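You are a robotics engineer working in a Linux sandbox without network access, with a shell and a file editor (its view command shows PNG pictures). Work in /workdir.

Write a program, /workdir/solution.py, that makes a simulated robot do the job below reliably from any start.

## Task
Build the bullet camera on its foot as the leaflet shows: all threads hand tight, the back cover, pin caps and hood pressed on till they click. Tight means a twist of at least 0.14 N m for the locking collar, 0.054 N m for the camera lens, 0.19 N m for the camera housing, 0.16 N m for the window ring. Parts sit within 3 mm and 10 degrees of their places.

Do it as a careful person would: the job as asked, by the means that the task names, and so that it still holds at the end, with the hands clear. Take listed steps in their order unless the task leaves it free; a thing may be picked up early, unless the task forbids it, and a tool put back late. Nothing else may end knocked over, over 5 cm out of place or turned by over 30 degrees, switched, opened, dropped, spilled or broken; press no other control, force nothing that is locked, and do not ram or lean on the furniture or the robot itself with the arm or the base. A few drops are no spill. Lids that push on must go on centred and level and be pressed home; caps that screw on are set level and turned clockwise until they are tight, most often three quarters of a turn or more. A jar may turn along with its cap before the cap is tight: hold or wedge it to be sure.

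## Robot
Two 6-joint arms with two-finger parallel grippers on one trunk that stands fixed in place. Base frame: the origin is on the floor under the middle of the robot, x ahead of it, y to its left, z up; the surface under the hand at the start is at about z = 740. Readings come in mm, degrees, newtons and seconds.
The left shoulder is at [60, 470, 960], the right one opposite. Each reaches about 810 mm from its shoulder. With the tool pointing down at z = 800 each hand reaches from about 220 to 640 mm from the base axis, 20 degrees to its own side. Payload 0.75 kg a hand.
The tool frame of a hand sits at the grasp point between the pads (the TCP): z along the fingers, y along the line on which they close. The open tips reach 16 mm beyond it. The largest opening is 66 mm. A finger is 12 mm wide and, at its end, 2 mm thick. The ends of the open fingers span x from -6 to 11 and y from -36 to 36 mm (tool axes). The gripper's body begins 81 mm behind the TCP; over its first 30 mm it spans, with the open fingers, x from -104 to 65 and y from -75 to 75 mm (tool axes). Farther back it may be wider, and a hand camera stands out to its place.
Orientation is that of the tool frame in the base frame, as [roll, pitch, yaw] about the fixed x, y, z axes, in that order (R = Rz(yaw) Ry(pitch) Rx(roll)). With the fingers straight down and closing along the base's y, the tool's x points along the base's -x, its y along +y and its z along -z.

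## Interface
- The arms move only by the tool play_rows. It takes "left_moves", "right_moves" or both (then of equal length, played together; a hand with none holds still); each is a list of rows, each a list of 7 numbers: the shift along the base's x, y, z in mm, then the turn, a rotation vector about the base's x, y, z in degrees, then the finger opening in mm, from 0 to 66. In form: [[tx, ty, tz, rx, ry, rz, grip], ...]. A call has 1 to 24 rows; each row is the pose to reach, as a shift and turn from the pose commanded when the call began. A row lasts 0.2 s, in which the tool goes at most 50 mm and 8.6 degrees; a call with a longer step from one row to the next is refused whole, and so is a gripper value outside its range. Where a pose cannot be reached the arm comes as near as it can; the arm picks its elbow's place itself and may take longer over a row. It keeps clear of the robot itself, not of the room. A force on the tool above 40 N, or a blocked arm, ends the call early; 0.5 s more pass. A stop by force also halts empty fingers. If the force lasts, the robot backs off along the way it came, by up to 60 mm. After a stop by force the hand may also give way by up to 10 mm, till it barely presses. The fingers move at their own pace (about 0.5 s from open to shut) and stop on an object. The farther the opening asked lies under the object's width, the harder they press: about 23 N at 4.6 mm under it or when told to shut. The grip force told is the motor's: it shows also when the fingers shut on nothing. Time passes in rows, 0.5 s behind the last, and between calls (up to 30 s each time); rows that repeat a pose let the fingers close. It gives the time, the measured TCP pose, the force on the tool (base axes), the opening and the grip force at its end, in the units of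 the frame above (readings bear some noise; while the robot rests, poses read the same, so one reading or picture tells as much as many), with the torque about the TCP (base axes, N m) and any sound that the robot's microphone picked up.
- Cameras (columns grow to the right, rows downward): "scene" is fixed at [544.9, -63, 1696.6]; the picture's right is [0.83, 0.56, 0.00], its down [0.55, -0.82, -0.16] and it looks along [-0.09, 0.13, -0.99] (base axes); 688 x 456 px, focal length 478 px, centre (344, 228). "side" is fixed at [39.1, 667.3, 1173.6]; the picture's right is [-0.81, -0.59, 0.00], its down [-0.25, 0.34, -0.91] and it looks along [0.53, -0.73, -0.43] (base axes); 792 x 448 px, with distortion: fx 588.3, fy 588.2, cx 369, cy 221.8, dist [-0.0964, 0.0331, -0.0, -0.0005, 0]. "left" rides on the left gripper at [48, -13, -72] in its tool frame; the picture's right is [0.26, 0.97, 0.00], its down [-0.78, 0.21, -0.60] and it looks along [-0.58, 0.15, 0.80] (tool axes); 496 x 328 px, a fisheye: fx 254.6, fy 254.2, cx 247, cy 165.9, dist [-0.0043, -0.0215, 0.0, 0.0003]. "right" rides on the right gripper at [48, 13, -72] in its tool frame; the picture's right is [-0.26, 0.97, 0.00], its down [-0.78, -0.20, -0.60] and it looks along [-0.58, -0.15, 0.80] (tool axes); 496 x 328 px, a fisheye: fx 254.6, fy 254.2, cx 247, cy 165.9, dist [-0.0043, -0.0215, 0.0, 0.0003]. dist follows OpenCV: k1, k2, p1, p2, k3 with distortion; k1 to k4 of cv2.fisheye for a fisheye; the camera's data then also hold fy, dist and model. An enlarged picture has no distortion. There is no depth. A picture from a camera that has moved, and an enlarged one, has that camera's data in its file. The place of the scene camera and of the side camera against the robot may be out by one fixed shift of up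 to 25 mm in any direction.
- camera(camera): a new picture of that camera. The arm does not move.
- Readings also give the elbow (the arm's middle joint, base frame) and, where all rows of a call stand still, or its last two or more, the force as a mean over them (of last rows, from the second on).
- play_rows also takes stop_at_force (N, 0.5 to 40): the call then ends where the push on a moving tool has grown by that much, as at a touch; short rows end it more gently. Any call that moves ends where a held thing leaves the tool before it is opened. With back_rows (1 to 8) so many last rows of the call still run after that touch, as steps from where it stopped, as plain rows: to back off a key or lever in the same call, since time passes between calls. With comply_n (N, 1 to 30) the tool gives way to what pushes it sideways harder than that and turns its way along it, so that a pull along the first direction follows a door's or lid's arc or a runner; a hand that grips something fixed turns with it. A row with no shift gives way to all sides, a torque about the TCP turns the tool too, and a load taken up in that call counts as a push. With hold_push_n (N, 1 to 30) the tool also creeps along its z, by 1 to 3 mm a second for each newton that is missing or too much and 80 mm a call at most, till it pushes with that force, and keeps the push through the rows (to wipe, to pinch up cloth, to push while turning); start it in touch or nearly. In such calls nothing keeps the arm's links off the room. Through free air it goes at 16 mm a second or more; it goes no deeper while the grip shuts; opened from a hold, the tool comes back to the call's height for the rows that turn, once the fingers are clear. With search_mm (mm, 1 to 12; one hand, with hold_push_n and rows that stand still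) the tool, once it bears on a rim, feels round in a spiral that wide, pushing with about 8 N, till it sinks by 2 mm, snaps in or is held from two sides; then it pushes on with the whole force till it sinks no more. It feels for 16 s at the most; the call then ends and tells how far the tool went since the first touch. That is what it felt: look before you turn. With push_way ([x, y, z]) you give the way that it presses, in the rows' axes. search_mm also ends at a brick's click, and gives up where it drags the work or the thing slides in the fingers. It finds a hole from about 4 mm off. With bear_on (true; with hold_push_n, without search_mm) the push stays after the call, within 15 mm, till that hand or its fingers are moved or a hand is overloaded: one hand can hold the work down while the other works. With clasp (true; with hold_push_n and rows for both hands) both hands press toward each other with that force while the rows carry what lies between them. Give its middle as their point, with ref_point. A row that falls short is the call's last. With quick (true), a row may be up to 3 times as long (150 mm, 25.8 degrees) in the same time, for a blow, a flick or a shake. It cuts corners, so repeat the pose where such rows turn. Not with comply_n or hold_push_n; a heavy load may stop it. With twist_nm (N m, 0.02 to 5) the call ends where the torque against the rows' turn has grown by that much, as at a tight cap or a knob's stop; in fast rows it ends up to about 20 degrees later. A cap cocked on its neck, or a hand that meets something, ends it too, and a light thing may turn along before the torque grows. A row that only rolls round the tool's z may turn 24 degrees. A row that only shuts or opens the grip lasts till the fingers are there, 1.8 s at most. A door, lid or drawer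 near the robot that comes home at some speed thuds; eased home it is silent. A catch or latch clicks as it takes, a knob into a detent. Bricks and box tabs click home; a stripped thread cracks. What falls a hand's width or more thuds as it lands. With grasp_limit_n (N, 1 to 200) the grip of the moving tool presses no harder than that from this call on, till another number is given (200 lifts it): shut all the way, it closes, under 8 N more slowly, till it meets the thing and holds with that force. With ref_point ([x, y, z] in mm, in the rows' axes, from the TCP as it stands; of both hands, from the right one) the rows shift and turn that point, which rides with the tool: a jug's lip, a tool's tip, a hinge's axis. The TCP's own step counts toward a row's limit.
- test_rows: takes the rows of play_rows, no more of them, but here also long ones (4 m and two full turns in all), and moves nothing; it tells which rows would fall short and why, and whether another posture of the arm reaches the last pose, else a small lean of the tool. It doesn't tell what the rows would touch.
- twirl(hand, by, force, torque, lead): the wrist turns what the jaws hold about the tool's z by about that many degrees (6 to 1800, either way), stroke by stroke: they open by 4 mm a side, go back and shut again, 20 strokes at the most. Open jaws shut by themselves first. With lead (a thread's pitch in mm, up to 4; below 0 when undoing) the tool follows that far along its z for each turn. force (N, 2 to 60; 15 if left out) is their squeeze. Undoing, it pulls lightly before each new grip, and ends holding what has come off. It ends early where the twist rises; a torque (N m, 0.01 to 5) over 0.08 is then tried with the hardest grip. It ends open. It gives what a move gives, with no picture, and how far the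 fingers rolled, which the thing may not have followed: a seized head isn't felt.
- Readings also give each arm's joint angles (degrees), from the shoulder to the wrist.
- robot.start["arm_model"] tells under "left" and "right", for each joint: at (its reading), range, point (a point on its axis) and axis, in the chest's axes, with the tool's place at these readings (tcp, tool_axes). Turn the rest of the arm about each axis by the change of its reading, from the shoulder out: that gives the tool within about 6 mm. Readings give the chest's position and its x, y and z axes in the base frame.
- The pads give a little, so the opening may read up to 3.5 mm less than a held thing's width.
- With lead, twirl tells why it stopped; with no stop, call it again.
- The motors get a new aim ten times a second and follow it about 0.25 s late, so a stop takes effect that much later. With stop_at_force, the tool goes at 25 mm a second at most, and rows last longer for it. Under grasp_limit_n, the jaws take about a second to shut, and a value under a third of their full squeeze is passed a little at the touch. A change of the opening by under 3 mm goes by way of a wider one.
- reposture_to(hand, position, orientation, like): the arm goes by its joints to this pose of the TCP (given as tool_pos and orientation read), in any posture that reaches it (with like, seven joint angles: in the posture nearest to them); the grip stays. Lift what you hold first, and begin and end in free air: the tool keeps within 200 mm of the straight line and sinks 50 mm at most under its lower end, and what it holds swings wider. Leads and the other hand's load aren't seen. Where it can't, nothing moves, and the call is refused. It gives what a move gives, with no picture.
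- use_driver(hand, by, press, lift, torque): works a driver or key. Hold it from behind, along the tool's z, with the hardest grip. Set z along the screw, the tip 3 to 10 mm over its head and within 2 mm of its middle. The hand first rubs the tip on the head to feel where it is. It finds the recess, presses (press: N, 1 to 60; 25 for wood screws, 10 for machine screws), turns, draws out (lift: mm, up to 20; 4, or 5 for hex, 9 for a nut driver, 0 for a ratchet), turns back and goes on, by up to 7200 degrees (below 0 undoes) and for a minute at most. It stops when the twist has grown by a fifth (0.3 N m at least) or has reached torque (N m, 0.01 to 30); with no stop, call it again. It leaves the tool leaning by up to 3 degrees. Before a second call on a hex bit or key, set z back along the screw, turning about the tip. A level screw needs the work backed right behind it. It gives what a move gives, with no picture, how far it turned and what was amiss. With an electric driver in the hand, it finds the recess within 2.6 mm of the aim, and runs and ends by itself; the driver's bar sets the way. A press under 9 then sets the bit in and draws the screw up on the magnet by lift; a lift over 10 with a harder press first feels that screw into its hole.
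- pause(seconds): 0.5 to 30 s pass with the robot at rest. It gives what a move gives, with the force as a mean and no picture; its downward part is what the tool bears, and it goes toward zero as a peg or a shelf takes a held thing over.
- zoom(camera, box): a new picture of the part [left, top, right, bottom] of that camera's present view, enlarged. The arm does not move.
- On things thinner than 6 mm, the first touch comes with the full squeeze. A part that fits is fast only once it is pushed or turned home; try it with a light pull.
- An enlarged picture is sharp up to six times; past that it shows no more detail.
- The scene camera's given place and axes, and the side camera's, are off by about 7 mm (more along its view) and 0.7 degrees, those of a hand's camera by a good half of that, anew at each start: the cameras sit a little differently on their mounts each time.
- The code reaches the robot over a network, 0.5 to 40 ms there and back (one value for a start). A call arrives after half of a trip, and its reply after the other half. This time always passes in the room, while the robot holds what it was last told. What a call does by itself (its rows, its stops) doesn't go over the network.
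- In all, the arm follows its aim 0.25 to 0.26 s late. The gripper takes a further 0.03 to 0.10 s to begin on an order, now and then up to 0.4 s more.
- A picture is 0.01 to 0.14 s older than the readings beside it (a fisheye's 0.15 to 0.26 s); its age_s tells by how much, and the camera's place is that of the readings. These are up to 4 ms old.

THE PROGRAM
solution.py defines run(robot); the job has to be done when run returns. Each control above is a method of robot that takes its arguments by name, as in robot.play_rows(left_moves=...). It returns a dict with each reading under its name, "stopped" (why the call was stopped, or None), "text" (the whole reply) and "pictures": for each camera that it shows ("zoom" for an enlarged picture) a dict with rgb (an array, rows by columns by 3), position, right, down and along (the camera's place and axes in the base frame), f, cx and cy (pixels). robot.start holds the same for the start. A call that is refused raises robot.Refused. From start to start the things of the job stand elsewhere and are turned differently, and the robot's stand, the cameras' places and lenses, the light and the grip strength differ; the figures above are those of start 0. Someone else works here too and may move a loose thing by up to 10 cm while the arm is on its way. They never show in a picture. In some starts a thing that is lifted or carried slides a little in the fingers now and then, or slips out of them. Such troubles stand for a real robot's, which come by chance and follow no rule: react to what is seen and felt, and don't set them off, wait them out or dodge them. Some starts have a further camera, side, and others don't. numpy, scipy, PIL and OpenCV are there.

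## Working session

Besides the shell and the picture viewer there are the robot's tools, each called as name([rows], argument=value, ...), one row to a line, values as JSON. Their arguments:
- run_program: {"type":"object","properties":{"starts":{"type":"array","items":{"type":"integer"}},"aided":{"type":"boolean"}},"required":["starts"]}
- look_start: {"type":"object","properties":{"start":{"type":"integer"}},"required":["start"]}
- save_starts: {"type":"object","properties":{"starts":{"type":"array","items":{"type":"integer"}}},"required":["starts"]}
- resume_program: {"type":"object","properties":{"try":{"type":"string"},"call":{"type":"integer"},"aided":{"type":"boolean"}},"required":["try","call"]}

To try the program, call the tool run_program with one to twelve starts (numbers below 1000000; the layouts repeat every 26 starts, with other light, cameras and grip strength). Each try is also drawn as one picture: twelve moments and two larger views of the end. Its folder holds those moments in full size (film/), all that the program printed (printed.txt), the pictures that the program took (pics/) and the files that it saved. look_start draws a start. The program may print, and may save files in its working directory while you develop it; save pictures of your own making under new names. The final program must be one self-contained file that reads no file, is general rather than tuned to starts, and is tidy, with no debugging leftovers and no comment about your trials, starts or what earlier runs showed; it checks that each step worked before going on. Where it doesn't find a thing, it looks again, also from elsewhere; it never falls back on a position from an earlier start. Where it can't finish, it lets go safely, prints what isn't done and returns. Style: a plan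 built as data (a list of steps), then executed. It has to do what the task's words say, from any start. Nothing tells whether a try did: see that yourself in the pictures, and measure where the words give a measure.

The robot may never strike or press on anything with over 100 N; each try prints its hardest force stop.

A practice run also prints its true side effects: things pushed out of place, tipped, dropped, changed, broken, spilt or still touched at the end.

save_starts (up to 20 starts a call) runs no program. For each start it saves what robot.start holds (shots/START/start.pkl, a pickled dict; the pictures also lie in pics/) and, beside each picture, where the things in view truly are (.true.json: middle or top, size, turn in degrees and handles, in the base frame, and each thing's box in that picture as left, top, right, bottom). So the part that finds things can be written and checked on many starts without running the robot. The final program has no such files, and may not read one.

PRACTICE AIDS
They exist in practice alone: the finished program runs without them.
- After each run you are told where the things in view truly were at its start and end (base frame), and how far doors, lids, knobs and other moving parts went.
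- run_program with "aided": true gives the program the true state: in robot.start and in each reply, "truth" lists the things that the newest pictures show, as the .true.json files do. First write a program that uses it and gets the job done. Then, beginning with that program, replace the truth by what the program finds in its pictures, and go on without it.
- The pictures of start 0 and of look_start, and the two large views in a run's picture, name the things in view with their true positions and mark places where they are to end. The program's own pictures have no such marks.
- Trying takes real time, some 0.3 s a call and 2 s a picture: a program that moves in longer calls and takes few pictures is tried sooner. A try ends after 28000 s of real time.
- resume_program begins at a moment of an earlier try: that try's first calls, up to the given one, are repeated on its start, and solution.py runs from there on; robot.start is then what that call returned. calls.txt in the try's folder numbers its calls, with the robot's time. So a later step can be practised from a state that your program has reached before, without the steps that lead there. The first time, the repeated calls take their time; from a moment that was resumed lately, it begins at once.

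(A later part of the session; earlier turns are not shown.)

```bash
cd /workdir; cat src/l_fitting.py src/m_plan.py src/z_run.py
```

```text
# ---------------------------------------------------------------- putting parts on

@dataclass(frozen=True)
class Step:
    """One part of the leaflet. Heights are those of the part's lowest face over the mat."""
    kind: str
    finish: str                             # "slide", "click" or "screw"
    seat: float
    entry: float                            # where it first has to be centred
    free: float                             # how far down the fingers bring it
    onto: tuple                             # the parts by which it is centred
    slack: float = 0.6                      # how well, in mm
    at: tuple = (0, 0)
    pitch: float = 0.0
    tight: float = 0.0                      # the twist that is asked, in N m
    squeeze: float = 0.0                    # N with which the fingers slip at about twice that twist
    button: tuple = ()                      # where on the part a fingertip presses it home


class Strokes:
    """Turns a part about its upright axis with a leaning hand.

    The foot is loose in its nest, so a stroke must never rise. It is rehearsed in free air, piece
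    by piece, and each piece is trimmed by what it missed; on the part it runs a little lower.
    Fingers that slip round a tight part would roll it aside, so a stroke ends where the part
    resists, and the next few are short.
    """

    def __init__(self, step, arm, tilt, first, last):
        self.step, self.arm, self.tilt = step, arm, tilt
        self.yaws = np.linspace(first, last, (first - last) // 7 + 2)
        self.advance = 0.85 * step.pitch * (first - last) / 360
        self.trims = np.zeros((4, 3))
        self.drags = np.zeros(3)            # the twist that the joints' friction shows at the end of each piece
        self.stiff = []                     # for each stroke on the part, whether it met more than the twist that is asked

    @property
    def resisted(self):
        return sum(self.stiff[-4:])

    def tools(self, point):
        return np.array([pose(point) @ grasp_pose(0, yaw, self.tilt) for yaw in self.yaws])

    def pieces(self, point):
        """The commands of a stroke, cut where the shoulder turns back, and with a short first piece."""
        path = self.arm.model.joints(self.tools(point))
        commands, _ = self.arm.aims(list(path), PLAY * np.sign(path[1] - path[0]), path[0])
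        turning = path[:, 1].argmin()
        self.arm.command = self.arm.steady
        return np.split(np.array(commands[1:]), [3, turning] if 4 < turning < len(path) - 2 else [3])

    def play(self, commands, shift, **options):
        self.arm.play(list(pose(self.arm.model.base[:3, :3].T @ shift) @ commands), **options)

    def rehearse(self, point):
        arm = self.arm
        arm.steady = arm.command
        for _ in range(2):
            for i, commands in enumerate(self.pieces(point)):
                self.play(commands, self.trims[i])
                dbg("swing", False, i, 0, -arm.miss(point), self.trims[i], arm.width, arm.reading("moment")[2])
                self.trims[i] += 0.8 * arm.miss(point)
                self.drags[i] += arm.reading("moment")[2] / 2
            self.swing_back(point)

    def swing(self, point):
        """Turn the gripped part; returns the share of a stroke that was made."""
        arm, limit, rows = self.arm, 1.2 * self.step.tight, 0
        for i, commands in enumerate(self.pieces(point)[:1 if self.resisted else None]):
            self.play(commands, self.trims[i] - 2.5 * UP, twist_nm=limit)
            miss, twist = arm.miss(point), arm.reading("moment")[2] - self.drags[i]
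            dbg("swing", True, i, int(bool(arm.reply["stopped"])), -miss, self.trims[i], arm.width, twist)
            if arm.reply["stopped"]:
                break
            rows += len(commands)
            self.trims[i] += np.r_[0.3 * miss[:2], min(miss[2] + 1, 0)]
            if miss[2] < -3 or twist > 0.13:
                break
        self.stiff.append(bool(arm.reply["stopped"]) or twist > max(limit, 0.15))
        return rows / (len(self.yaws) - 1)

    def swing_back(self, point):
        tools, trim = self.tools(point)[::-1], self.trims[-1]
        tools[:, :3, 3] += np.linspace(0, 1, len(tools))[:, None] * trim
        path = self.arm.model.joints(tools)
        self.arm.follow(list(path[min(norm(path - self.arm.q, axis=1).argmin() + 1, len(path) - 1):]), pace=1.2)
        trim += 0.5 * np.clip(self.arm.miss(point), -3, 3)

    def make(self, point):
        """Grip the part at that point of its axis, turn it and swing back; returns the share of a stroke that was made."""
        arm, kind = self.arm, self.step.kind
        if not arm.settle(point, across=1.3, band=(-1.2, 1.2)):
            raise Trouble(f"the fingers do not get to the {kind}")
        arm.close(self.step.squeeze)
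        gripped = abs(arm.width - KINDS[kind].width) < 3.5 and abs(arm.miss(point)[2]) < 4
        share = self.swing(point) if gripped else 0
        arm.grip(opening_for(kind, 9))
        if gripped:
            self.swing_back(point)
        return share


class Builder(Handler):
    """Puts the parts on, one by one."""

    placed = None                           # the part that lies on the camera and is not yet fast

    def sight_stack(self, arm, step, point, size):
        """Look at a point near the foot with both hands; returns the pictures and the foot's pose for this arm."""
        arm.shift(np.zeros(3))
        own, side = views = [arm.view(point, size), self.other(arm).view(point - 12 * UP, size + 12)]
        side.screens += own.screens
        side.slop = 2.5, 2.5
        parts, shape = [p for p in self.parts if p.fitted and p.kind in step.onto], Shape()
        for part in parts:
            shape.include(part.shape, inv(parts[-1].T) @ part.T)
        for search in (4, 10):
            found = fit(shape, views, parts[-1].T, (search / 3, search / 3, 0.8, 0.4, 0.4, 1), search, self.screens(*parts))
            if found.share > 0.6:
                break
        side.T = pose(-found.shifts[1]) @ side.T
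        own.slop = side.slop = 0.03, 1.2
        dbg("stack", shape, found, parts[-1].T, views)
        if found.share < 0.4:
            raise Trouble("the camera's body is not where it was")
        seen = found.T @ inv(parts[-1].T) @ self.site
        site = pose((*seen[:2, 3], 0)) @ turn(z=yaw_of(seen))
        for part in self.parts:
            if part.fitted or part is self.placed:
                part.T = site @ inv(self.site) @ part.T
        self.site = site
        return views, seen

    def sight_placed(self, arm, step):
        """Look at the part that lies on the camera; returns the foot's pose, and the part's pose on the foot."""
        part = self.placed
        views, foot = self.sight_stack(arm, step, part.middle - UP * 4, 40 + 0.2 * length(part.kind))
        T, others = foot @ inv(self.site) @ part.T, self.screens(part)
        sigma = 0.8, 0.8, 2, 2, 2, 2 if KINDS[part.kind].symmetry else 0.01
        found = fit(part.shape, views, T, sigma, 2, others)
        if found.share < 0.6:
            heights = np.arange(step.seat - 2, step.entry + 2, 0.5)[:, None]
            _, T = match(part.kind, views, T[:3, :3], apply(foot, (*step.at, 0) + UP * heights), others, 4)
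            found = max(found, fit(part.shape, views, T, sigma, 2, others), key=lambda f: f.share)
        dbg("placed", part.kind, found, part.T, views)
        if found.share < 0.4:
            raise Lost(f"the {part.kind} is not where it was put")
        part.T = self.site @ inv(foot) @ found.T
        return foot, inv(foot) @ found.T

    def next_leg(self, step, parts, relay=False):
        """The cheapest next carry for any of those parts on its way to the step's seat."""
        seat = self.site @ pose((*step.at, step.seat))
        finish = holds(self.arms, step.kind, lift(step.free - step.seat) @ seat, self.terrain(*parts),
                       step.entry - step.free + 20, spares=[4], climb=0).costs
        finish[:, :len(TILTS)] += np.select([TILTS >= 15, abs(TILTS + 32) < 15], [0, 6], np.inf)[:, None]
        return min((self.plan(part, seat, finish, relay) for part in parts), key=lambda leg: leg.cost)

    def loose(self, *kinds):
        return [p for p in self.parts if not p.fitted and p.kind in (kinds or KINDS)]

    def make_way(self, parts):
        """A carry that takes off a neighbour which keeps the fingers from one of those parts."""
        legs = []
        for part, other in itertools.product(parts, self.loose()):
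            if other is not part and other.kind not in STANDS and norm(other.middle - part.middle) < 170:
                freed = self.holds(part, part.T, self.terrain(part, other)).costs.min()
                if np.isfinite(freed):
                    legs.append((freed, self.next_leg(last_step(other.kind), [other], relay=True)))
        leg = min(legs, key=lambda option: option[0] + option[1].cost, default=(0, None))[1]
        if leg is None or not np.isfinite(leg.cost):
            raise Trouble(f"no hand can take the {parts[0].kind}")
        return leg

    def next_clearing(self):
        """A carry that moves out a part which the growing camera would put out of reach; None if there is no such part."""
        legs, shut_in = [], []
        for part in self.loose(*set(KINDS) - set(STANDS)):
            step = last_step(part.kind)
            stack = [Part(s.kind, self.site @ pose((*s.at, s.seat))) for s in PLAN[:PLAN.index(step)]]
            later = self.holds(part, part.T, Terrain([p for p in self.parts if p is not part] + stack, self.clutter)).costs.min()
            if later > 8 and later >= self.holds(part, part.T, self.terrain(part)).costs.min() + 4:
                legs.append(self.next_leg(step, [part], relay=True))
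                shut_in += [part] * (not np.isfinite(legs[-1].cost))
        if len(legs) > len(shut_in):
            return min(legs, key=lambda leg: leg.cost)
        with contextlib.suppress(Trouble):
            return self.make_way(shut_in) if shut_in else None

    def clear_ahead(self):
        for _ in range(10):
            leg = self.next_clearing()
            if leg is None:
                return
            dbg("plan", leg)
            if self.pick(leg):
                self.set_down(leg.arm, leg.goal)

    def fetch(self, step):
        """Get a part into a hand that can put it on; returns the arm and the part's seat on the foot."""
        parts = self.loose(step.kind)
        if not parts:
            raise Lost(f"no {step.kind} is in sight")
        for _ in range(9):
            leg = self.next_leg(step, parts)
            if not np.isfinite(leg.cost):
                leg = self.make_way(parts)
            dbg("plan", leg)
            if self.pick(leg):
                if leg.last:
                    return leg.arm, inv(self.site) @ leg.goal
                self.set_down(leg.arm, leg.goal)
        raise Trouble(f"the {step.kind} could not be brought into a fit grasp")

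    def hover(self, arm, step, seat):
        """Hold the part level over its entry; returns the pose of its seat as seen."""
        part, goal = arm.held, self.site @ seat
        for i in range(4):
            tools = [lift(z - step.seat) @ goal @ inv(arm.hold) for z in (step.entry + 12, step.free)]
            if not within_limits(arm, np.array(tools), 4):
                raise Trouble(f"the {part.kind} has turned too far in the fingers")
            self.travel(arm, tools[0])
            self.watch(arm, tools)
            if i == 0:
                self.sight(arm)
            views, foot = self.sight_stack(arm, step, goal[:3, 3] + UP * (step.entry - step.seat), 32 + 0.4 * length(part.kind))
            self.measure_held(arm, views)
            goal = foot @ seat
            if norm(gap(part.T, goal)[3:]) < 1.8 + 0.4 * i:
                break
        return goal

    def insert(self, arm, step, seat):
        """Lead the held part in, down to where the fingers may leave it; returns the pose of its seat as seen."""
        part = arm.held
        for _ in range(6):
            goal = self.hover(arm, step, seat)
            point, entry = arm.hold[:3, 3], goal[:3, 3] + UP * (step.entry - step.seat)
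            arm.settle(entry + 7 * UP, point, across=1.5, band=(-3, 6), tries=5)
            arm.settle(entry + 3 * UP, point, across=step.slack, band=(-1.5, 1.5))
            left = arm.lower(goal[:3, 3] + UP * (step.free - step.seat), point, sweep=1.2, tries=8)
            views, foot = self.sight_stack(arm, step, apply(arm.T, point), 48)
            self.measure_held(arm, views)
            off = gap(foot @ seat, part.T)
            dbg("inserted", left, off)
            if off[2] < min(step.free + 2.5, step.entry - 0.4) - step.seat and norm(off[:2]) < 2.5 and norm(off[3:5]) < 7:
                return foot @ seat
            arm.glide(lift(step.entry - step.seat - off[2] + 8) @ arm.T)
        raise Trouble(f"the {step.kind} does not go in")

    @property
    def caught(self):
        return self.sounds[-1:] == ["snap"]

    def click(self, arm, goal, point, most):
        """Press straight down with a point of the tool, harder and harder, till a catch is heard."""
        for force in range(3, most + 1, 3):
            if not self.caught:
                q = arm.model.joints(pose(arm.miss(goal, point) * (1, 1, 0)) @ arm.T)
                arm.play([arm.bearing(q, force, point)] * 3)
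                dbg("press", force, -arm.miss(goal, point), arm.reading("force"), self.sounds)
        arm.play([arm.bearing(arm.q, 1.5, point)] * 2)

    def press(self, step):
        """Press the placed part home with the shut fingertips."""
        part, terrain = self.placed, self.terrain()
        rows = (TILTS >= 15) & (TILTS <= 45)
        poses = (pose(apply(part.T, step.button)) @ TURNS[rows] @ pose(GRIP - TIP)).reshape(-1, 4, 4)
        costs = [np.maximum(strain(arm, poses), strain(arm, lift(20) @ poses)) + 12 * (1 + poses[:, 2, 2])
                 + 20 * (terrain.room(lift(1.5) @ poses, 0) == 0) for arm in self.arms]
        hand, best = np.unravel_index(np.argmin(costs), np.shape(costs))
        arm = self.arms[hand]
        arm.grip(0, grasp_limit_n=FULL)
        self.travel(arm, lift(12) @ poses[best])
        self.watch(arm, [arm.T, poses[best]])
        foot, placed = self.sight_placed(arm, step)
        point = apply(foot @ placed, step.button)
        arm.settle(point + 3 * UP, TIP, across=0.7, band=(-1.5, 1.5))
        arm.lower(point - UP, TIP, tries=1)
        self.click(arm, point, TIP, 21)
        arm.glide(lift(15) @ arm.T)
        arm.grip(opening_for(part.kind))
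        return arm

    def stroke_plan(self, step):
        """The longest strokes round the placed part that an arm can make with ease."""
        terrain, options = self.terrain(self.placed), []
        poses = pose(self.site[:3, 3]) @ lift(step.seat + KINDS[step.kind].height) @ TURNS
        for arm, (tilt, row) in itertools.product(self.arms, zip(TILTS, poses)):
            if 10 <= tilt <= 45:
                costs = np.maximum(strain(arm, row), strain(arm, lift(14) @ row))
                fine = costs < 4.2
                room = terrain.room(row[fine], opening_for(step.kind, 9))
                costs[fine] += 3 * (room < 3)
                fine[fine] = room > 0
                for first, count in itertools.product(np.flatnonzero(fine), range(4, 12)):
                    span = (first - np.arange(count + 1)) % len(YAWS)
                    if fine[span].all():
                        worth = count - 0.7 * costs[span].mean() - 0.7 * costs[span].max() - (tilt / 25) ** 2
                        options.append((worth, arm, tilt, YAWS[first], YAWS[first] - 10 * count))
        if not options:
            raise Trouble(f"no hand can turn the {step.kind}")
        return Strokes(step, *max(options, key=lambda option: option[0])[1:])

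    def screw(self, step):
        """Turn the placed part in strokes till it is down and has twice resisted, or the fingers only slip on it."""
        part, height, strokes = self.placed, KINDS[step.kind].height, self.stroke_plan(step)
        arm, point, advance = strokes.arm, apply(part.T, UP * height), strokes.advance
        dbg("strokes", arm.hand, strokes.tilt, strokes.yaws[0], strokes.yaws[-1])
        arm.opening = opening_for(step.kind, 9)
        self.travel(arm, strokes.tools(point + 12 * UP)[0])
        self.watch(arm, strokes.tools(point))
        strokes.rehearse(point + 12 * UP)
        arm.glide(strokes.tools(point + 3 * UP)[0])
        before, made, idle = np.inf, 0, 0
        for _ in range(24):
            foot, placed = self.sight_placed(arm, step)
            left = placed[2, 3] - step.seat
            part.T = self.site @ lift(placed[2, 3])
            idle = idle + made * advance if before - left < 0.4 * made * advance else 0
            tight = strokes.resisted > 1 + (left > 1.3) or idle > 1.5 + 2 * (left > 1.3)
            dbg("thread", left, idle, strokes.resisted)
            if tight:
                break
            before, made = left, 0
            for depth in np.clip(np.arange(0, 0.8, advance), 0, max(left, 0)):
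                made += strokes.make(apply(foot @ placed, UP * (height - depth)))
                if strokes.resisted > 1:
                    break
        arm.glide(within_reach(arm, lift(length(part.kind) - height + 15) @ arm.T))
        if left > 2 or not tight:
            raise Trouble(f"the {part.kind} does not run down its thread")

    def bring(self, step):
        """Fetch a part, lead it in and let go of it."""
        arm, seat = self.fetch(step)
        part = arm.held
        self.sounds.clear()
        goal = self.insert(arm, step, seat)
        if step.finish == "click" and KINDS[step.kind].width > 20:
            self.click(arm, goal[:3, 3], arm.hold[:3, 3], 15)
        self.let_go(arm, 8, 14)
        self.placed = part
        part.T = self.site @ seat @ lift(0 if step.finish == "slide" or self.caught else step.free - step.seat)
        return arm

    def put_on(self, step):
        """Do one step of the leaflet, or what is left of it."""
        arm = self.bring(step) if self.placed is None else self.face_stack(step)
        part = self.placed
        _, placed = self.sight_placed(arm, step)
        if step.finish == "click" and not self.caught:
            _, placed = self.sight_placed(self.press(step), step)
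        off = gap(pose((*step.at, step.seat)), placed)
        if step.finish == "screw":
            self.screw(step)
        elif norm(off[:3]) > 2.5 or step.finish == "click" and not self.caught and off[2] > 0.5:
            self.placed = None if step.finish == "slide" else part
            raise Trouble(f"the {part.kind} is not down on its seat")
        part.T = self.site @ pose((*step.at, step.seat)) @ turn(z=yaw_of(placed))
        part.fitted, self.placed = True, None

    def face_stack(self, step):
        """Bring both hands to where they see the step's place; returns the nearer one."""
        point = self.site[:3, 3] + UP * step.seat
        arm = min(self.arms, key=lambda arm: norm(arm.model.base[:3, 3] - point))
        arm.opening = WIDEST
        eye = within_reach(arm, eye_pose(arm, point + 20 * UP, 190, heading(arm, point), 29, 25))
        self.travel(arm, eye)
        self.watch(arm, [eye])
        self.sight(arm)
        return arm

    def recover(self, step, attempt):
        """After a mishap: empty the hands, and find out anew where everything is."""
        for arm in sorted(self.arms, key=lambda arm: arm.T[2, 3]):
            if arm.held:
                self.put_aside(arm)
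            else:
                arm.grip(max(opening_for(step.kind, 8), int(arm.width)))
            self.park(arm)
        if self.placed is None or attempt > 1:
            lying_on_camera = [p for p in self.parts if not p.fitted and p.T[2, 3] > 20]
            self.placed = None
            self.survey(attempt)
            if step.kind in self.missing() or lying_on_camera:
                self.seek_on_stack(step)

    def seek_on_stack(self, step):
        """See whether the step's part lies on the camera."""
        self.parts = [p for p in self.parts if p.fitted or p.T[2, 3] < 20]
        self.placed = Part(step.kind, self.site @ pose((*step.at, step.free)))
        self.parts.append(self.placed)
        try:
            self.sight_placed(self.face_stack(step), step)
        except Lost:
            self.parts.remove(self.placed)
            self.placed = None
# ---------------------------------------------------------------- the job

BODY = ("foot", "collar", "cover")
PLAN = [
    Step("collar", "screw", seat=30, entry=42, free=36, onto=("foot",), slack=0.4, pitch=1.5, tight=0.14, squeeze=19),
    Step("cover", "click", seat=26, entry=42, free=28, onto=("foot", "collar"), slack=0.3, button=(0, 0, 41)),
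    Step("seal", "slide", seat=56, entry=67, free=60.5, onto=BODY),
    Step("power", "slide", seat=67, entry=102, free=75, onto=BODY),
    Step("spacer", "slide", seat=68.6, entry=102, free=86, onto=BODY, at=PINS[0]),
    Step("spacer", "slide", seat=68.6, entry=102, free=86, onto=BODY, at=PINS[1]),
    Step("sensor", "slide", seat=79.6, entry=102, free=83, onto=BODY),
    Step("spacer", "slide", seat=81.2, entry=102, free=90, onto=BODY, at=PINS[0]),
    Step("spacer", "slide", seat=81.2, entry=102, free=90, onto=BODY, at=PINS[1]),
    Step("lens", "screw", seat=83.8, entry=89.6, free=86.5, onto=("sensor",), slack=0.3, pitch=1, tight=0.054, squeeze=15),
    Step("infrared", "slide", seat=92.4, entry=109.8, free=95, onto=BODY, slack=0.5),
    Step("cap", "click", seat=94.5, entry=102, free=96.5, onto=BODY, at=PINS[0], slack=0.5, button=(0, 0, 12)),
    Step("cap", "click", seat=94.5, entry=102, free=96.5, onto=BODY, at=PINS[1], slack=0.5, button=(0, 0, 12)),
    Step("housing", "screw", seat=60.4, entry=106.5, free=64.3, onto=BODY, slack=0.8, pitch=1.5, tight=0.19, squeeze=16),
    Step("window", "screw", seat=108.7, entry=114.4, free=112.3, onto=("housing",), slack=0.4, pitch=1.5, tight=0.16, squeeze=14),
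    Step("hood", "click", seat=98.5, entry=124.7, free=101.5, onto=("housing", "window"), slack=0.4, button=(-28.4, 0, 28.5)),
]
ATTEMPTS = 6


def last_step(kind):
    return [step for step in PLAN if step.kind == kind][-1]


def carry_out(builder, step):
    """Do a step, and after a mishap sort things out and try again."""
    for attempt in range(ATTEMPTS):
        try:
            if attempt:
                builder.recover(step, attempt)
            if step is PLAN[0]:
                builder.clear_ahead()
            return builder.put_on(step)
        except (Trouble, builder.robot.Refused) as trouble:
            print(f"{step.kind}: {trouble}")
            dbg("TROUBLE", trouble)
    raise Trouble(f"the {step.kind} could not be put on")


def leave(builder):
    """Lay down what the hands hold, and take them away from the work."""
    for arm in builder.arms:
        with contextlib.suppress(Trouble, builder.robot.Refused):
            if arm.held:
                builder.put_aside(arm)
            builder.park(arm)
def run(robot):
    builder, to_do = Builder(robot), list(PLAN)
    try:
        builder.take_stock()
        while to_do:
            carry_out(builder, to_do[0])
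            to_do.pop(0)
        print("The camera is built.")
    except (Trouble, robot.Refused) as trouble:
        print(f"Stopped: {trouble}. Not put on: {', '.join(step.kind for step in to_do)}.")
    leave(builder)
```

```bash
cd /workdir; cat src/k1_bench.py src/k2_finding.py src/k3_handling.py
```

```text
# ---------------------------------------------------------------- both arms at the table

class Bench:
    """The two arms and what is known of the things before them."""

    def __init__(self, robot):
        self.robot = robot
        self.sounds = []
        self.arms = [Arm(robot, hand, self.sounds) for hand in ("left", "right")]
        self.parts = [Part("foot", pose(), fitted=True)]
        self.clutter = None
        self.site = pose()                  # where the foot stands

    def other(self, arm):
        return self.arms[arm is self.arms[0]]

    def terrain(self, *without):
        return Terrain([p for p in self.parts if p not in without and all(p is not arm.held for arm in self.arms)], self.clutter)

    def screens(self, *parts, reach=110):
        """What may hide those parts."""
        for arm in self.arms:
            if arm.held:
                arm.held.T = arm.T @ arm.hold
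        near = [(p.shape, p.T) for p in self.parts if p not in parts and norm(p.middle - parts[-1].middle) < reach]
        return near + [(SHAPES["kit"], pose())] * bool(parts[-1].points[:, 2].min() < -3)

    def travel(self, arm, goal, polite=False):
        """Go over everything to a pose of the tool; unless polite, have the other arm get out of the way."""
        load = apply(arm.hold, cloud(arm.held.kind, 4)) if arm.held else np.zeros((0, 3))
        path, other = route(arm, goal, self.terrain(), load), self.other(arm)
        swept = np.vstack([np.linspace(a, b, 2 + int(np.abs(b - a).max() / 5)) for a, b in zip([arm.q, *path], path)])
        if not polite and clearance(arm, swept, other, [other.q]) < 115:
            self.park(other)
        arm.follow(path)

    def park(self, arm):
        if np.abs(arm.q - arm.park).max() > 4:
            self.travel(arm, arm.model.tool(arm.park), polite=True)

    def watch(self, arm, poses):
        """Have the other hand look at the foot from the side, clear of this arm at those poses of its tool."""
        other, point, work = self.other(arm), self.site[:3, 3] + 85 * UP, arm.model.joints(np.array(poses))
        options = np.array(list(itertools.product((270, 300, 330), (0, -12, -24, 12), (17, 23, 29), (10, 20, 30))))
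        eyes = np.array([eye_pose(other, point, distance, heading(other, point) + other.side * yaw, dip, tilt)
                         for distance, yaw, dip, tilt in options])
        joints = other.model.joints(eyes)
        costs = strain(other, eyes) + np.abs(options - (270, 0, 17, 30)) @ (0.01, 0.03, 0.06, 0.02)
        costs += (np.abs(joints - other.q).max(1) > 4) + 20 * (self.terrain().room(lift(-12) @ eyes, int(WIDEST)) < 12)
        for i in np.argsort(costs)[:np.isfinite(costs).sum()]:
            if clearance(other, [joints[i]], arm, work) > 125:
                if np.abs(joints[i] - other.q).max() > 4:
                    other.opening = WIDEST
                    self.travel(other, eyes[i], polite=True)
                    self.sight(other)
                return
        self.park(other)

    def sight(self, arm, search=12):
        """Take a wide picture, and learn from the mat and its fixtures where the hand truly is."""
        arm.shift(np.zeros(3))
        view, found = arm.view(), []
        shape = landmarks(tuple(p.kind for p in self.parts if p.on_stand and p is not arm.held))
        believed, doubt = view.T, 4 * arm.model.doubt(view.q) + np.diag([1, 1, 0, 0, 0, 0.1]) ** 2
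        if arm.held:
            view.screens.append((arm.held.shape, arm.T @ arm.hold))
        for roll in (0, -2.5, 2.5, -5, 5)[:1 + 4 * (search > 20)]:
            view.T = believed @ turn(z=roll)
            found.append(locate(view, shape, doubt, search, (10, 8, 6, 5, 4, 3, 2.5, 2, 2)))
            if found[-1].share > 0.75:
                break
        best = max(found, key=lambda f: f.share)
        dbg("sight", arm.hand, best.share, best.count, gap(believed, best.T))
        view.T, view.slop, view.fields = believed, (0.4, 0.4), {}
        if best.share > 0.5 and best.count > 60:
            arm.model.learn(view.q, best.T, best.weight)
            view.T = best.T
        return view
# ---------------------------------------------------------------- looking for the parts

# Where the left hand looks from (place, yaw and tilt of the tool); the right hand's looks are their mirror images.
LOOKS = (((-235, 130, 190), -10, -12), ((-120, 120, 150), -55, 0), ((-190, 230, 170), -80, 0), ((-225, 300, 190), 0, -10),
         ((-50, 300, 170), -10, 0), ((10, 200, 170), -20, 8), ((-40, 170, 130), -70, 15), ((-130, 20, 140), -10, 15),
         ((-35, 35, 175), -45, 30))


class Finder(Bench):
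    """Finds the mat and the parts that lie about on it."""

    def find_kit(self):
        """Put both arms' models into the frame of the mat."""
        for x, y, z in ((320, 240, 1000), (400, 200, 1080), (280, 330, 1080)):
            views = []
            for arm in self.arms:
                arm.follow([inverse(inv(arm.shoulder) @ tool_pose((x, y * arm.side, z), -20 * arm.side, 0), arm.side)])
            for arm in self.arms:
                arm.shift(np.zeros(3))
                views.append(arm.view())
            picture = self.robot.camera(camera="scene")["pictures"]["scene"]
            kit = find_mat(views + [View(picture, camera_pose(picture))])
            if kit is not None:
                break
        else:
            raise Trouble("the kit's mat is not in sight")
        for arm in self.arms:
            arm.model = Calibration(arm.side, inv(kit) @ arm.shoulder, arm.mount0)
            arm.follow([arm.park])
        self.parts += [Part(kind, pose(at)) for kind, at in STANDS.items()]

    def look_round(self, arm, stray):
        """Pictures of this arm's half of the mat, from places that stray that far from the usual ones."""
        views, terrain, mirror = [], self.terrain(), (1, arm.side, 1)
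        for i, (point, yaw, tilt) in enumerate(LOOKS):
            new = len(arm.model.sightings) < 2
            T = tool_pose(np.add(point, stray) * mirror, yaw * arm.side, tilt)
            while terrain.room(lift(-35) @ within_reach(arm, T)[None], int(WIDEST)) < 12:
                T = lift(10) @ T
            arm.opening = 40 if new and i == 1 else WIDEST
            self.travel(arm, within_reach(arm, T))
            if new:
                arm.shift(np.zeros(3))
                arm.sight_fingers()
            views.append(self.sight(arm, 60 if new else 12))
        self.park(arm)
        return views

    def viewpoints(self, part):
        """Two arms and poses of their tools that show the part from near by, from different sides."""
        point, terrain, around, options = part.middle, self.terrain(), self.terrain(part), []
        grid = np.array(list(itertools.product((140, 180, 230), range(-120, 121, 15), (-15, 0, 15, 30))))
        for arm in self.arms:
            eyes = np.array([eye_pose(arm, point, distance + KINDS[part.kind].width / 2, heading(arm, point) + yaw, 54 - tilt, tilt)
                             for distance, yaw, tilt in grid])
            rays = unit(apply_all(eyes, arm.model.mount[None, :3, 3]) - point)
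            hidden = (around.above(point + rays * np.arange(6, 130, 2)[:, None], 3) < 0).any(1)
            costs = strain(arm, eyes) + grid[:, 0] / 30 + np.abs(grid[:, 2] - 10) / 20 + 8 * hidden
            costs[terrain.room(lift(-12) @ eyes, int(WIDEST)) < 12] = np.inf
            options += [(cost, arm, eye, ray[0]) for cost, eye, ray in zip(costs, eyes, rays) if np.isfinite(cost)]
        options = sorted(options, key=lambda option: option[0])[:150]
        if len(options) < 2:
            return []
        pair = min(itertools.combinations(options, 2),
                   key=lambda pair: pair[0][0] + pair[1][0] + 8 * max(0.0, pair[0][3] @ pair[1][3] - 0.55))
        return [option[1:3] for option in pair]

    def inspect(self, part):
        """Settle from two close pictures how a part lies; returns whether it is there at all."""
        views = []
        for arm, eye in self.viewpoints(part):
            arm.opening = WIDEST
            self.travel(arm, eye)
            wide = self.sight(arm)
            views.append(arm.view(part.middle, 32 + KINDS[part.kind].width))
            views[-1].T, views[-1].slop = wide.T @ inv(camera_pose(wide.lens)) @ camera_pose(views[-1].lens), (0.5, 0.5)
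        if views:
            part.quality, part.T = examine(part.kind, views, part.middle * (1, 1, 0), 5 + 0.1 * KINDS[part.kind].width,
                                           [part.T[:3, :3], *postures(part.kind)], [p for p in self.parts if p is not part])
            dbg("inspected", part.kind, Fit(part.T, part.quality, 0, None, np.zeros((2, 3))), part.T, views)
        return part.quality > 0.45

    def missing(self):
        return [name for name, kind in KINDS.items() for _ in range(kind.count - sum(p.kind == name for p in self.parts))]

    def take_stock(self):
        """Find the mat and the parts; what is not seen at first is looked for from other places."""
        self.find_kit()
        for attempt in range(3):
            if self.missing():
                self.survey(attempt)

    def survey(self, attempt):
        """Look over the whole mat: check the parts that are known, and find those that are not."""
        stray = 12 * min(attempt, 3) * (rot(UP * 130 * attempt)[:, 0] + UP / 2)
        views, mistaken = [view for arm in self.arms for view in self.look_round(arm, stray)], []
        for part in [p for p in self.parts if not p.fitted]:
            quality, _ = polish(part.kind, nearest_views(views, part.kind, part.middle), part.T, (1, 1, 0.5), 1, self.screens(part))
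            dbg("checked", part.kind, quality)
            if quality < 0.38:
                self.parts.remove(part)
        for _ in range(4):
            found, self.clutter = find_parts(views, self.parts, self.missing(), mistaken)
            self.parts += found
            dbg("found", *found)
            doubted = [part for part in found if part.quality < 0.75 or angle(part.T[:3, 2], UP) > 3]
            wrong = [part for part in doubted if not self.inspect(part)]
            self.parts, mistaken = [p for p in self.parts if p not in wrong], mistaken + wrong
            if not wrong:
                break
# ---------------------------------------------------------------- handling parts

@dataclass
class Leg:
    """One carry of a part: its grasp at the start, and the pose in which it is to end."""
    cost: float
    part: Part
    arm: Arm
    tool: np.ndarray
    width: float
    opening: float
    goal: np.ndarray
    last: bool


class Handler(Finder):
    """Takes parts up and sets them down."""

    def free_spots(self, part, terrain):
        """Places on the mat, within reach of both arms, with the most room round them."""
        between = np.mean([arm.model.base[:2, 3] for arm in self.arms], 0)
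        xs, ys = np.meshgrid(np.arange(MAT[0][0] + 40, -50, 8), between[1] + np.arange(-180, 181, 8))
        spots = np.c_[xs.ravel(), ys.ravel(), 0 * xs.ravel()]
        room = cv2.distanceTransform((terrain.heights < 1).astype(np.uint8), cv2.DIST_L2, 5)[terrain.cells(spots)]
        room -= KINDS[part.kind].width / 2
        scores = np.minimum(room, 45) - 0.12 * np.abs(spots[:, 1] - between[1]) - 0.03 * spots[:, 0]
        chosen = []
        for i in np.argsort(-scores):
            if len(chosen) < 2 and room[i] > 10 and all(norm(spots[i] - spot) > 50 for spot in chosen):
                chosen.append(spots[i])
        return chosen

    def rests(self, part, terrain):
        """The poses in which a part can be laid down to be taken anew, the upright ones first."""
        if part.kind in STANDS:
            return [pose(STANDS[part.kind])]
        turns = [np.eye(3)] + [rot(rot(UP * yaw)[:, 0] * KINDS[part.kind].lying[0]) for yaw in range(0, 360, 45)]
        spots = np.array(self.free_spots(part, terrain))
        return [pose(origin, R) for R in turns for origin in rested(part.kind, R, spots)] if len(spots) else []

    def holds(self, part, T, terrain):
        return holds(self.arms, part.kind, T, terrain, length(part.kind) - KINDS[part.kind].height + 25)

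    def plan(self, part, target, finish, relay=False):
        """The next carry on the way to the target pose, where finish is the table of costs; with relay, one to a rest."""
        symmetry, terrain = KINDS[part.kind].symmetry, self.terrain(part)
        start, stops = self.holds(part, part.T, terrain), [(finish, 0.0)]

        def leg(goal, end, further):
            cost, (arm, *cell), last = cheapest_leg(start.costs, end, symmetry)
            tool, width, opening = (table[tuple(cell)] for table in (start.poses, start.widths, start.openings))
            goal = goal @ turn(z=YAWS[last] - YAWS[cell[1]])
            return Leg(cost + further, part, self.arms[arm], tool, width, opening, goal, end is finish)

        best = leg(target, finish, np.inf if relay else 0.0)
        for T in self.rests(part, terrain):
            upright = T[2, 2] > 0.99
            detour = KINDS[part.kind].detour * (1 if upright else 1.5)
            if best.cost > start.costs.min() + finish.min() + detour:
                table = self.holds(part, T, terrain).costs
                for i in range(len(YAWS) // symmetry if symmetry and upright else 1):
                    turned = np.roll(table, -i, -1)
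                    further = detour + min(cheapest_leg(turned, end, symmetry)[0] + rest for end, rest in stops[:1 if upright else None])
                    best = min(best, leg(T @ turn(z=YAWS[i]), turned, further), key=lambda leg: leg.cost)
                    if upright and i % 3 == 0:
                        stops.append((turned, further))
        return best

    def close_look(self, arm, part):
        """Correct the pose of a part that lies before the fingers."""
        self.sight(arm)
        view = arm.view(part.middle, 20 + 0.6 * max(KINDS[part.kind].width, length(part.kind)))
        upright = part.T[2, 2] > 0.999
        for search in (4, 12):
            quality, T = polish(part.kind, [view], part.T, (3, 3, 0.7), 0.5 if upright else 2, self.screens(part), search)
            dbg("seen", part.kind, Fit(T, quality, 0, None, np.zeros((1, 3))), part.T, [view])
            if quality > 0.45:
                part.T = T
                return
        raise Lost(f"the {part.kind} is not where it was")

    def pick(self, leg):
        """Take a part as the leg says; returns False if it has to be planned anew."""
        arm, part = leg.arm, leg.part
        grasp, before = inv(part.T) @ leg.tool, part.T
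        up = unit(UP - leg.tool[:3, 1] * leg.tool[2, 1])
        over = ((part.points - apply(leg.tool, GRIP)) @ up).max() + 6
        arm.opening = leg.opening
        self.travel(arm, within_reach(arm, pose(up * (over + 6)) @ leg.tool @ lift(-12)))
        self.close_look(arm, part)
        change = gap(before, part.T)
        if norm(change[:3]) > 6 or norm(change[3:]) > 10:
            return False
        tool = part.T @ grasp
        point, back = apply(tool, GRIP), leeway(part.kind, part.T, tool)
        if back.any():
            arm.glide(pose(back + up * (over + 3)) @ tool)
            arm.glide(pose(back + up * 4) @ tool)
            arm.settle(point + back + UP, across=0.6)
            for share in (0.7, 0.45, 0.2):
                arm.nudge(point + share * back + UP)
        elif leg.opening - leg.width < 11 or self.terrain(part).room(tool[None], int(leg.opening)) < 6:
            arm.glide(pose(up * (over + 3)) @ tool)
            arm.settle(point + up * over, across=0.6, band=(-1.5, 3))
            if up[2] < 0.995:
                arm.glide(pose(up * 4) @ tool)
            arm.lower(point + 3 * up)
        else:
            arm.glide(pose(up * 4) @ tool)
        if arm.settle(point, across=0.8, band=(-0.9, 0.9)):
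            arm.close(KINDS[part.kind].squeeze)
            dbg("closed", arm.width, -arm.miss(point))
        if not leg.width - 3 < arm.width < leg.width + 1:
            self.withdraw(arm, part, leg.opening, over + 10)
            return False
        arm.take(part, leg.width)
        arm.glide(within_reach(arm, lift(20) @ arm.T))
        return True

    def measure_held(self, arm, views):
        """Find from pictures how the part sits in the fingers."""
        part = arm.held
        others = self.screens(part)
        found = held_pose(part.kind, views, part.T, arm.T @ pose(GRIP), others)
        dbg("held", part.kind, found, part.T, views)
        if found.share < 0.3:
            raise Trouble(f"the {part.kind} does not sit in the fingers as it should")
        if not KINDS[part.kind].symmetry:
            found.T[:3, :3] = swing(part.T[:3, 2], found.T[:3, 2]) @ part.T[:3, :3]
        part.T, arm.hold = found.T, inv(arm.T) @ found.T

    def withdraw(self, arm, part, opening, rise):
        """Open the fingers and take them away from the part."""
        arm.grip(opening)
        tool, back = arm.T, leeway(part.kind, part.T, arm.T)
        for share in (0.3, 0.6, 1) if back.any() else ():
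            arm.nudge(apply(tool, GRIP) + share * back)
        arm.glide(within_reach(arm, pose(back + rise * unit(UP - tool[:3, 1] * tool[2, 1])) @ tool))

    def let_go(self, arm, spare, rise):
        part, arm.held = arm.held, None
        part.T = arm.T @ arm.hold
        self.withdraw(arm, part, min(WIDEST, round(arm.span + spare)), rise)

    def set_down(self, arm, goal):
        part = arm.held
        self.travel(arm, lift(14) @ goal @ inv(arm.hold))
        self.sight(arm)
        middle = apply(arm.T @ arm.hold, UP * length(part.kind) / 2)
        with contextlib.suppress(Trouble):
            self.measure_held(arm, [arm.view(middle, 16 + 0.55 * max(KINDS[part.kind].width, length(part.kind)))])
        if within_limits(arm, goal @ inv(arm.hold), 4):
            arm.glide(lift(5) @ goal @ inv(arm.hold))
        point = arm.hold[:3, 3]
        if part.kind in STANDS:
            arm.settle(goal[:3, 3] + 4 * UP, point, across=0.8, band=(-2, 2))
        arm.lower(np.r_[apply(arm.T, point)[:2], goal[2, 3] - 0.5], point)
        self.let_go(arm, 16, length(part.kind) - KINDS[part.kind].height + 20)
        part.T = pose((*part.T[:2, 3], goal[2, 3]), swing(part.T[:3, 2], goal[:3, 2]) @ part.T[:3, :3])
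        if goal[2, 2] < 0.99 and not self.inspect(part):
            raise Lost(f"the {part.kind} has rolled away")

    def put_aside(self, arm):
        """Lay the held part down in the easiest way."""
        part, terrain = arm.held, self.terrain()
        goals = np.array([T @ turn(z=yaw) for T in self.rests(part, terrain) for yaw in YAWS])
        tools = goals @ inv(arm.hold)
        costs = strain(arm, tools) + 4 * (goals[:, 2, 2] < 0.99) + 3 * (1 + tools[:, 2, 2])
        costs += 20 * (terrain.room(lift(1) @ tools, int(min(WIDEST, arm.span + 16))) == 0)
        if not np.isfinite(costs).any():
            raise Trouble(f"the {part.kind} cannot be laid down")
        self.set_down(arm, goals[costs.argmin()])
```

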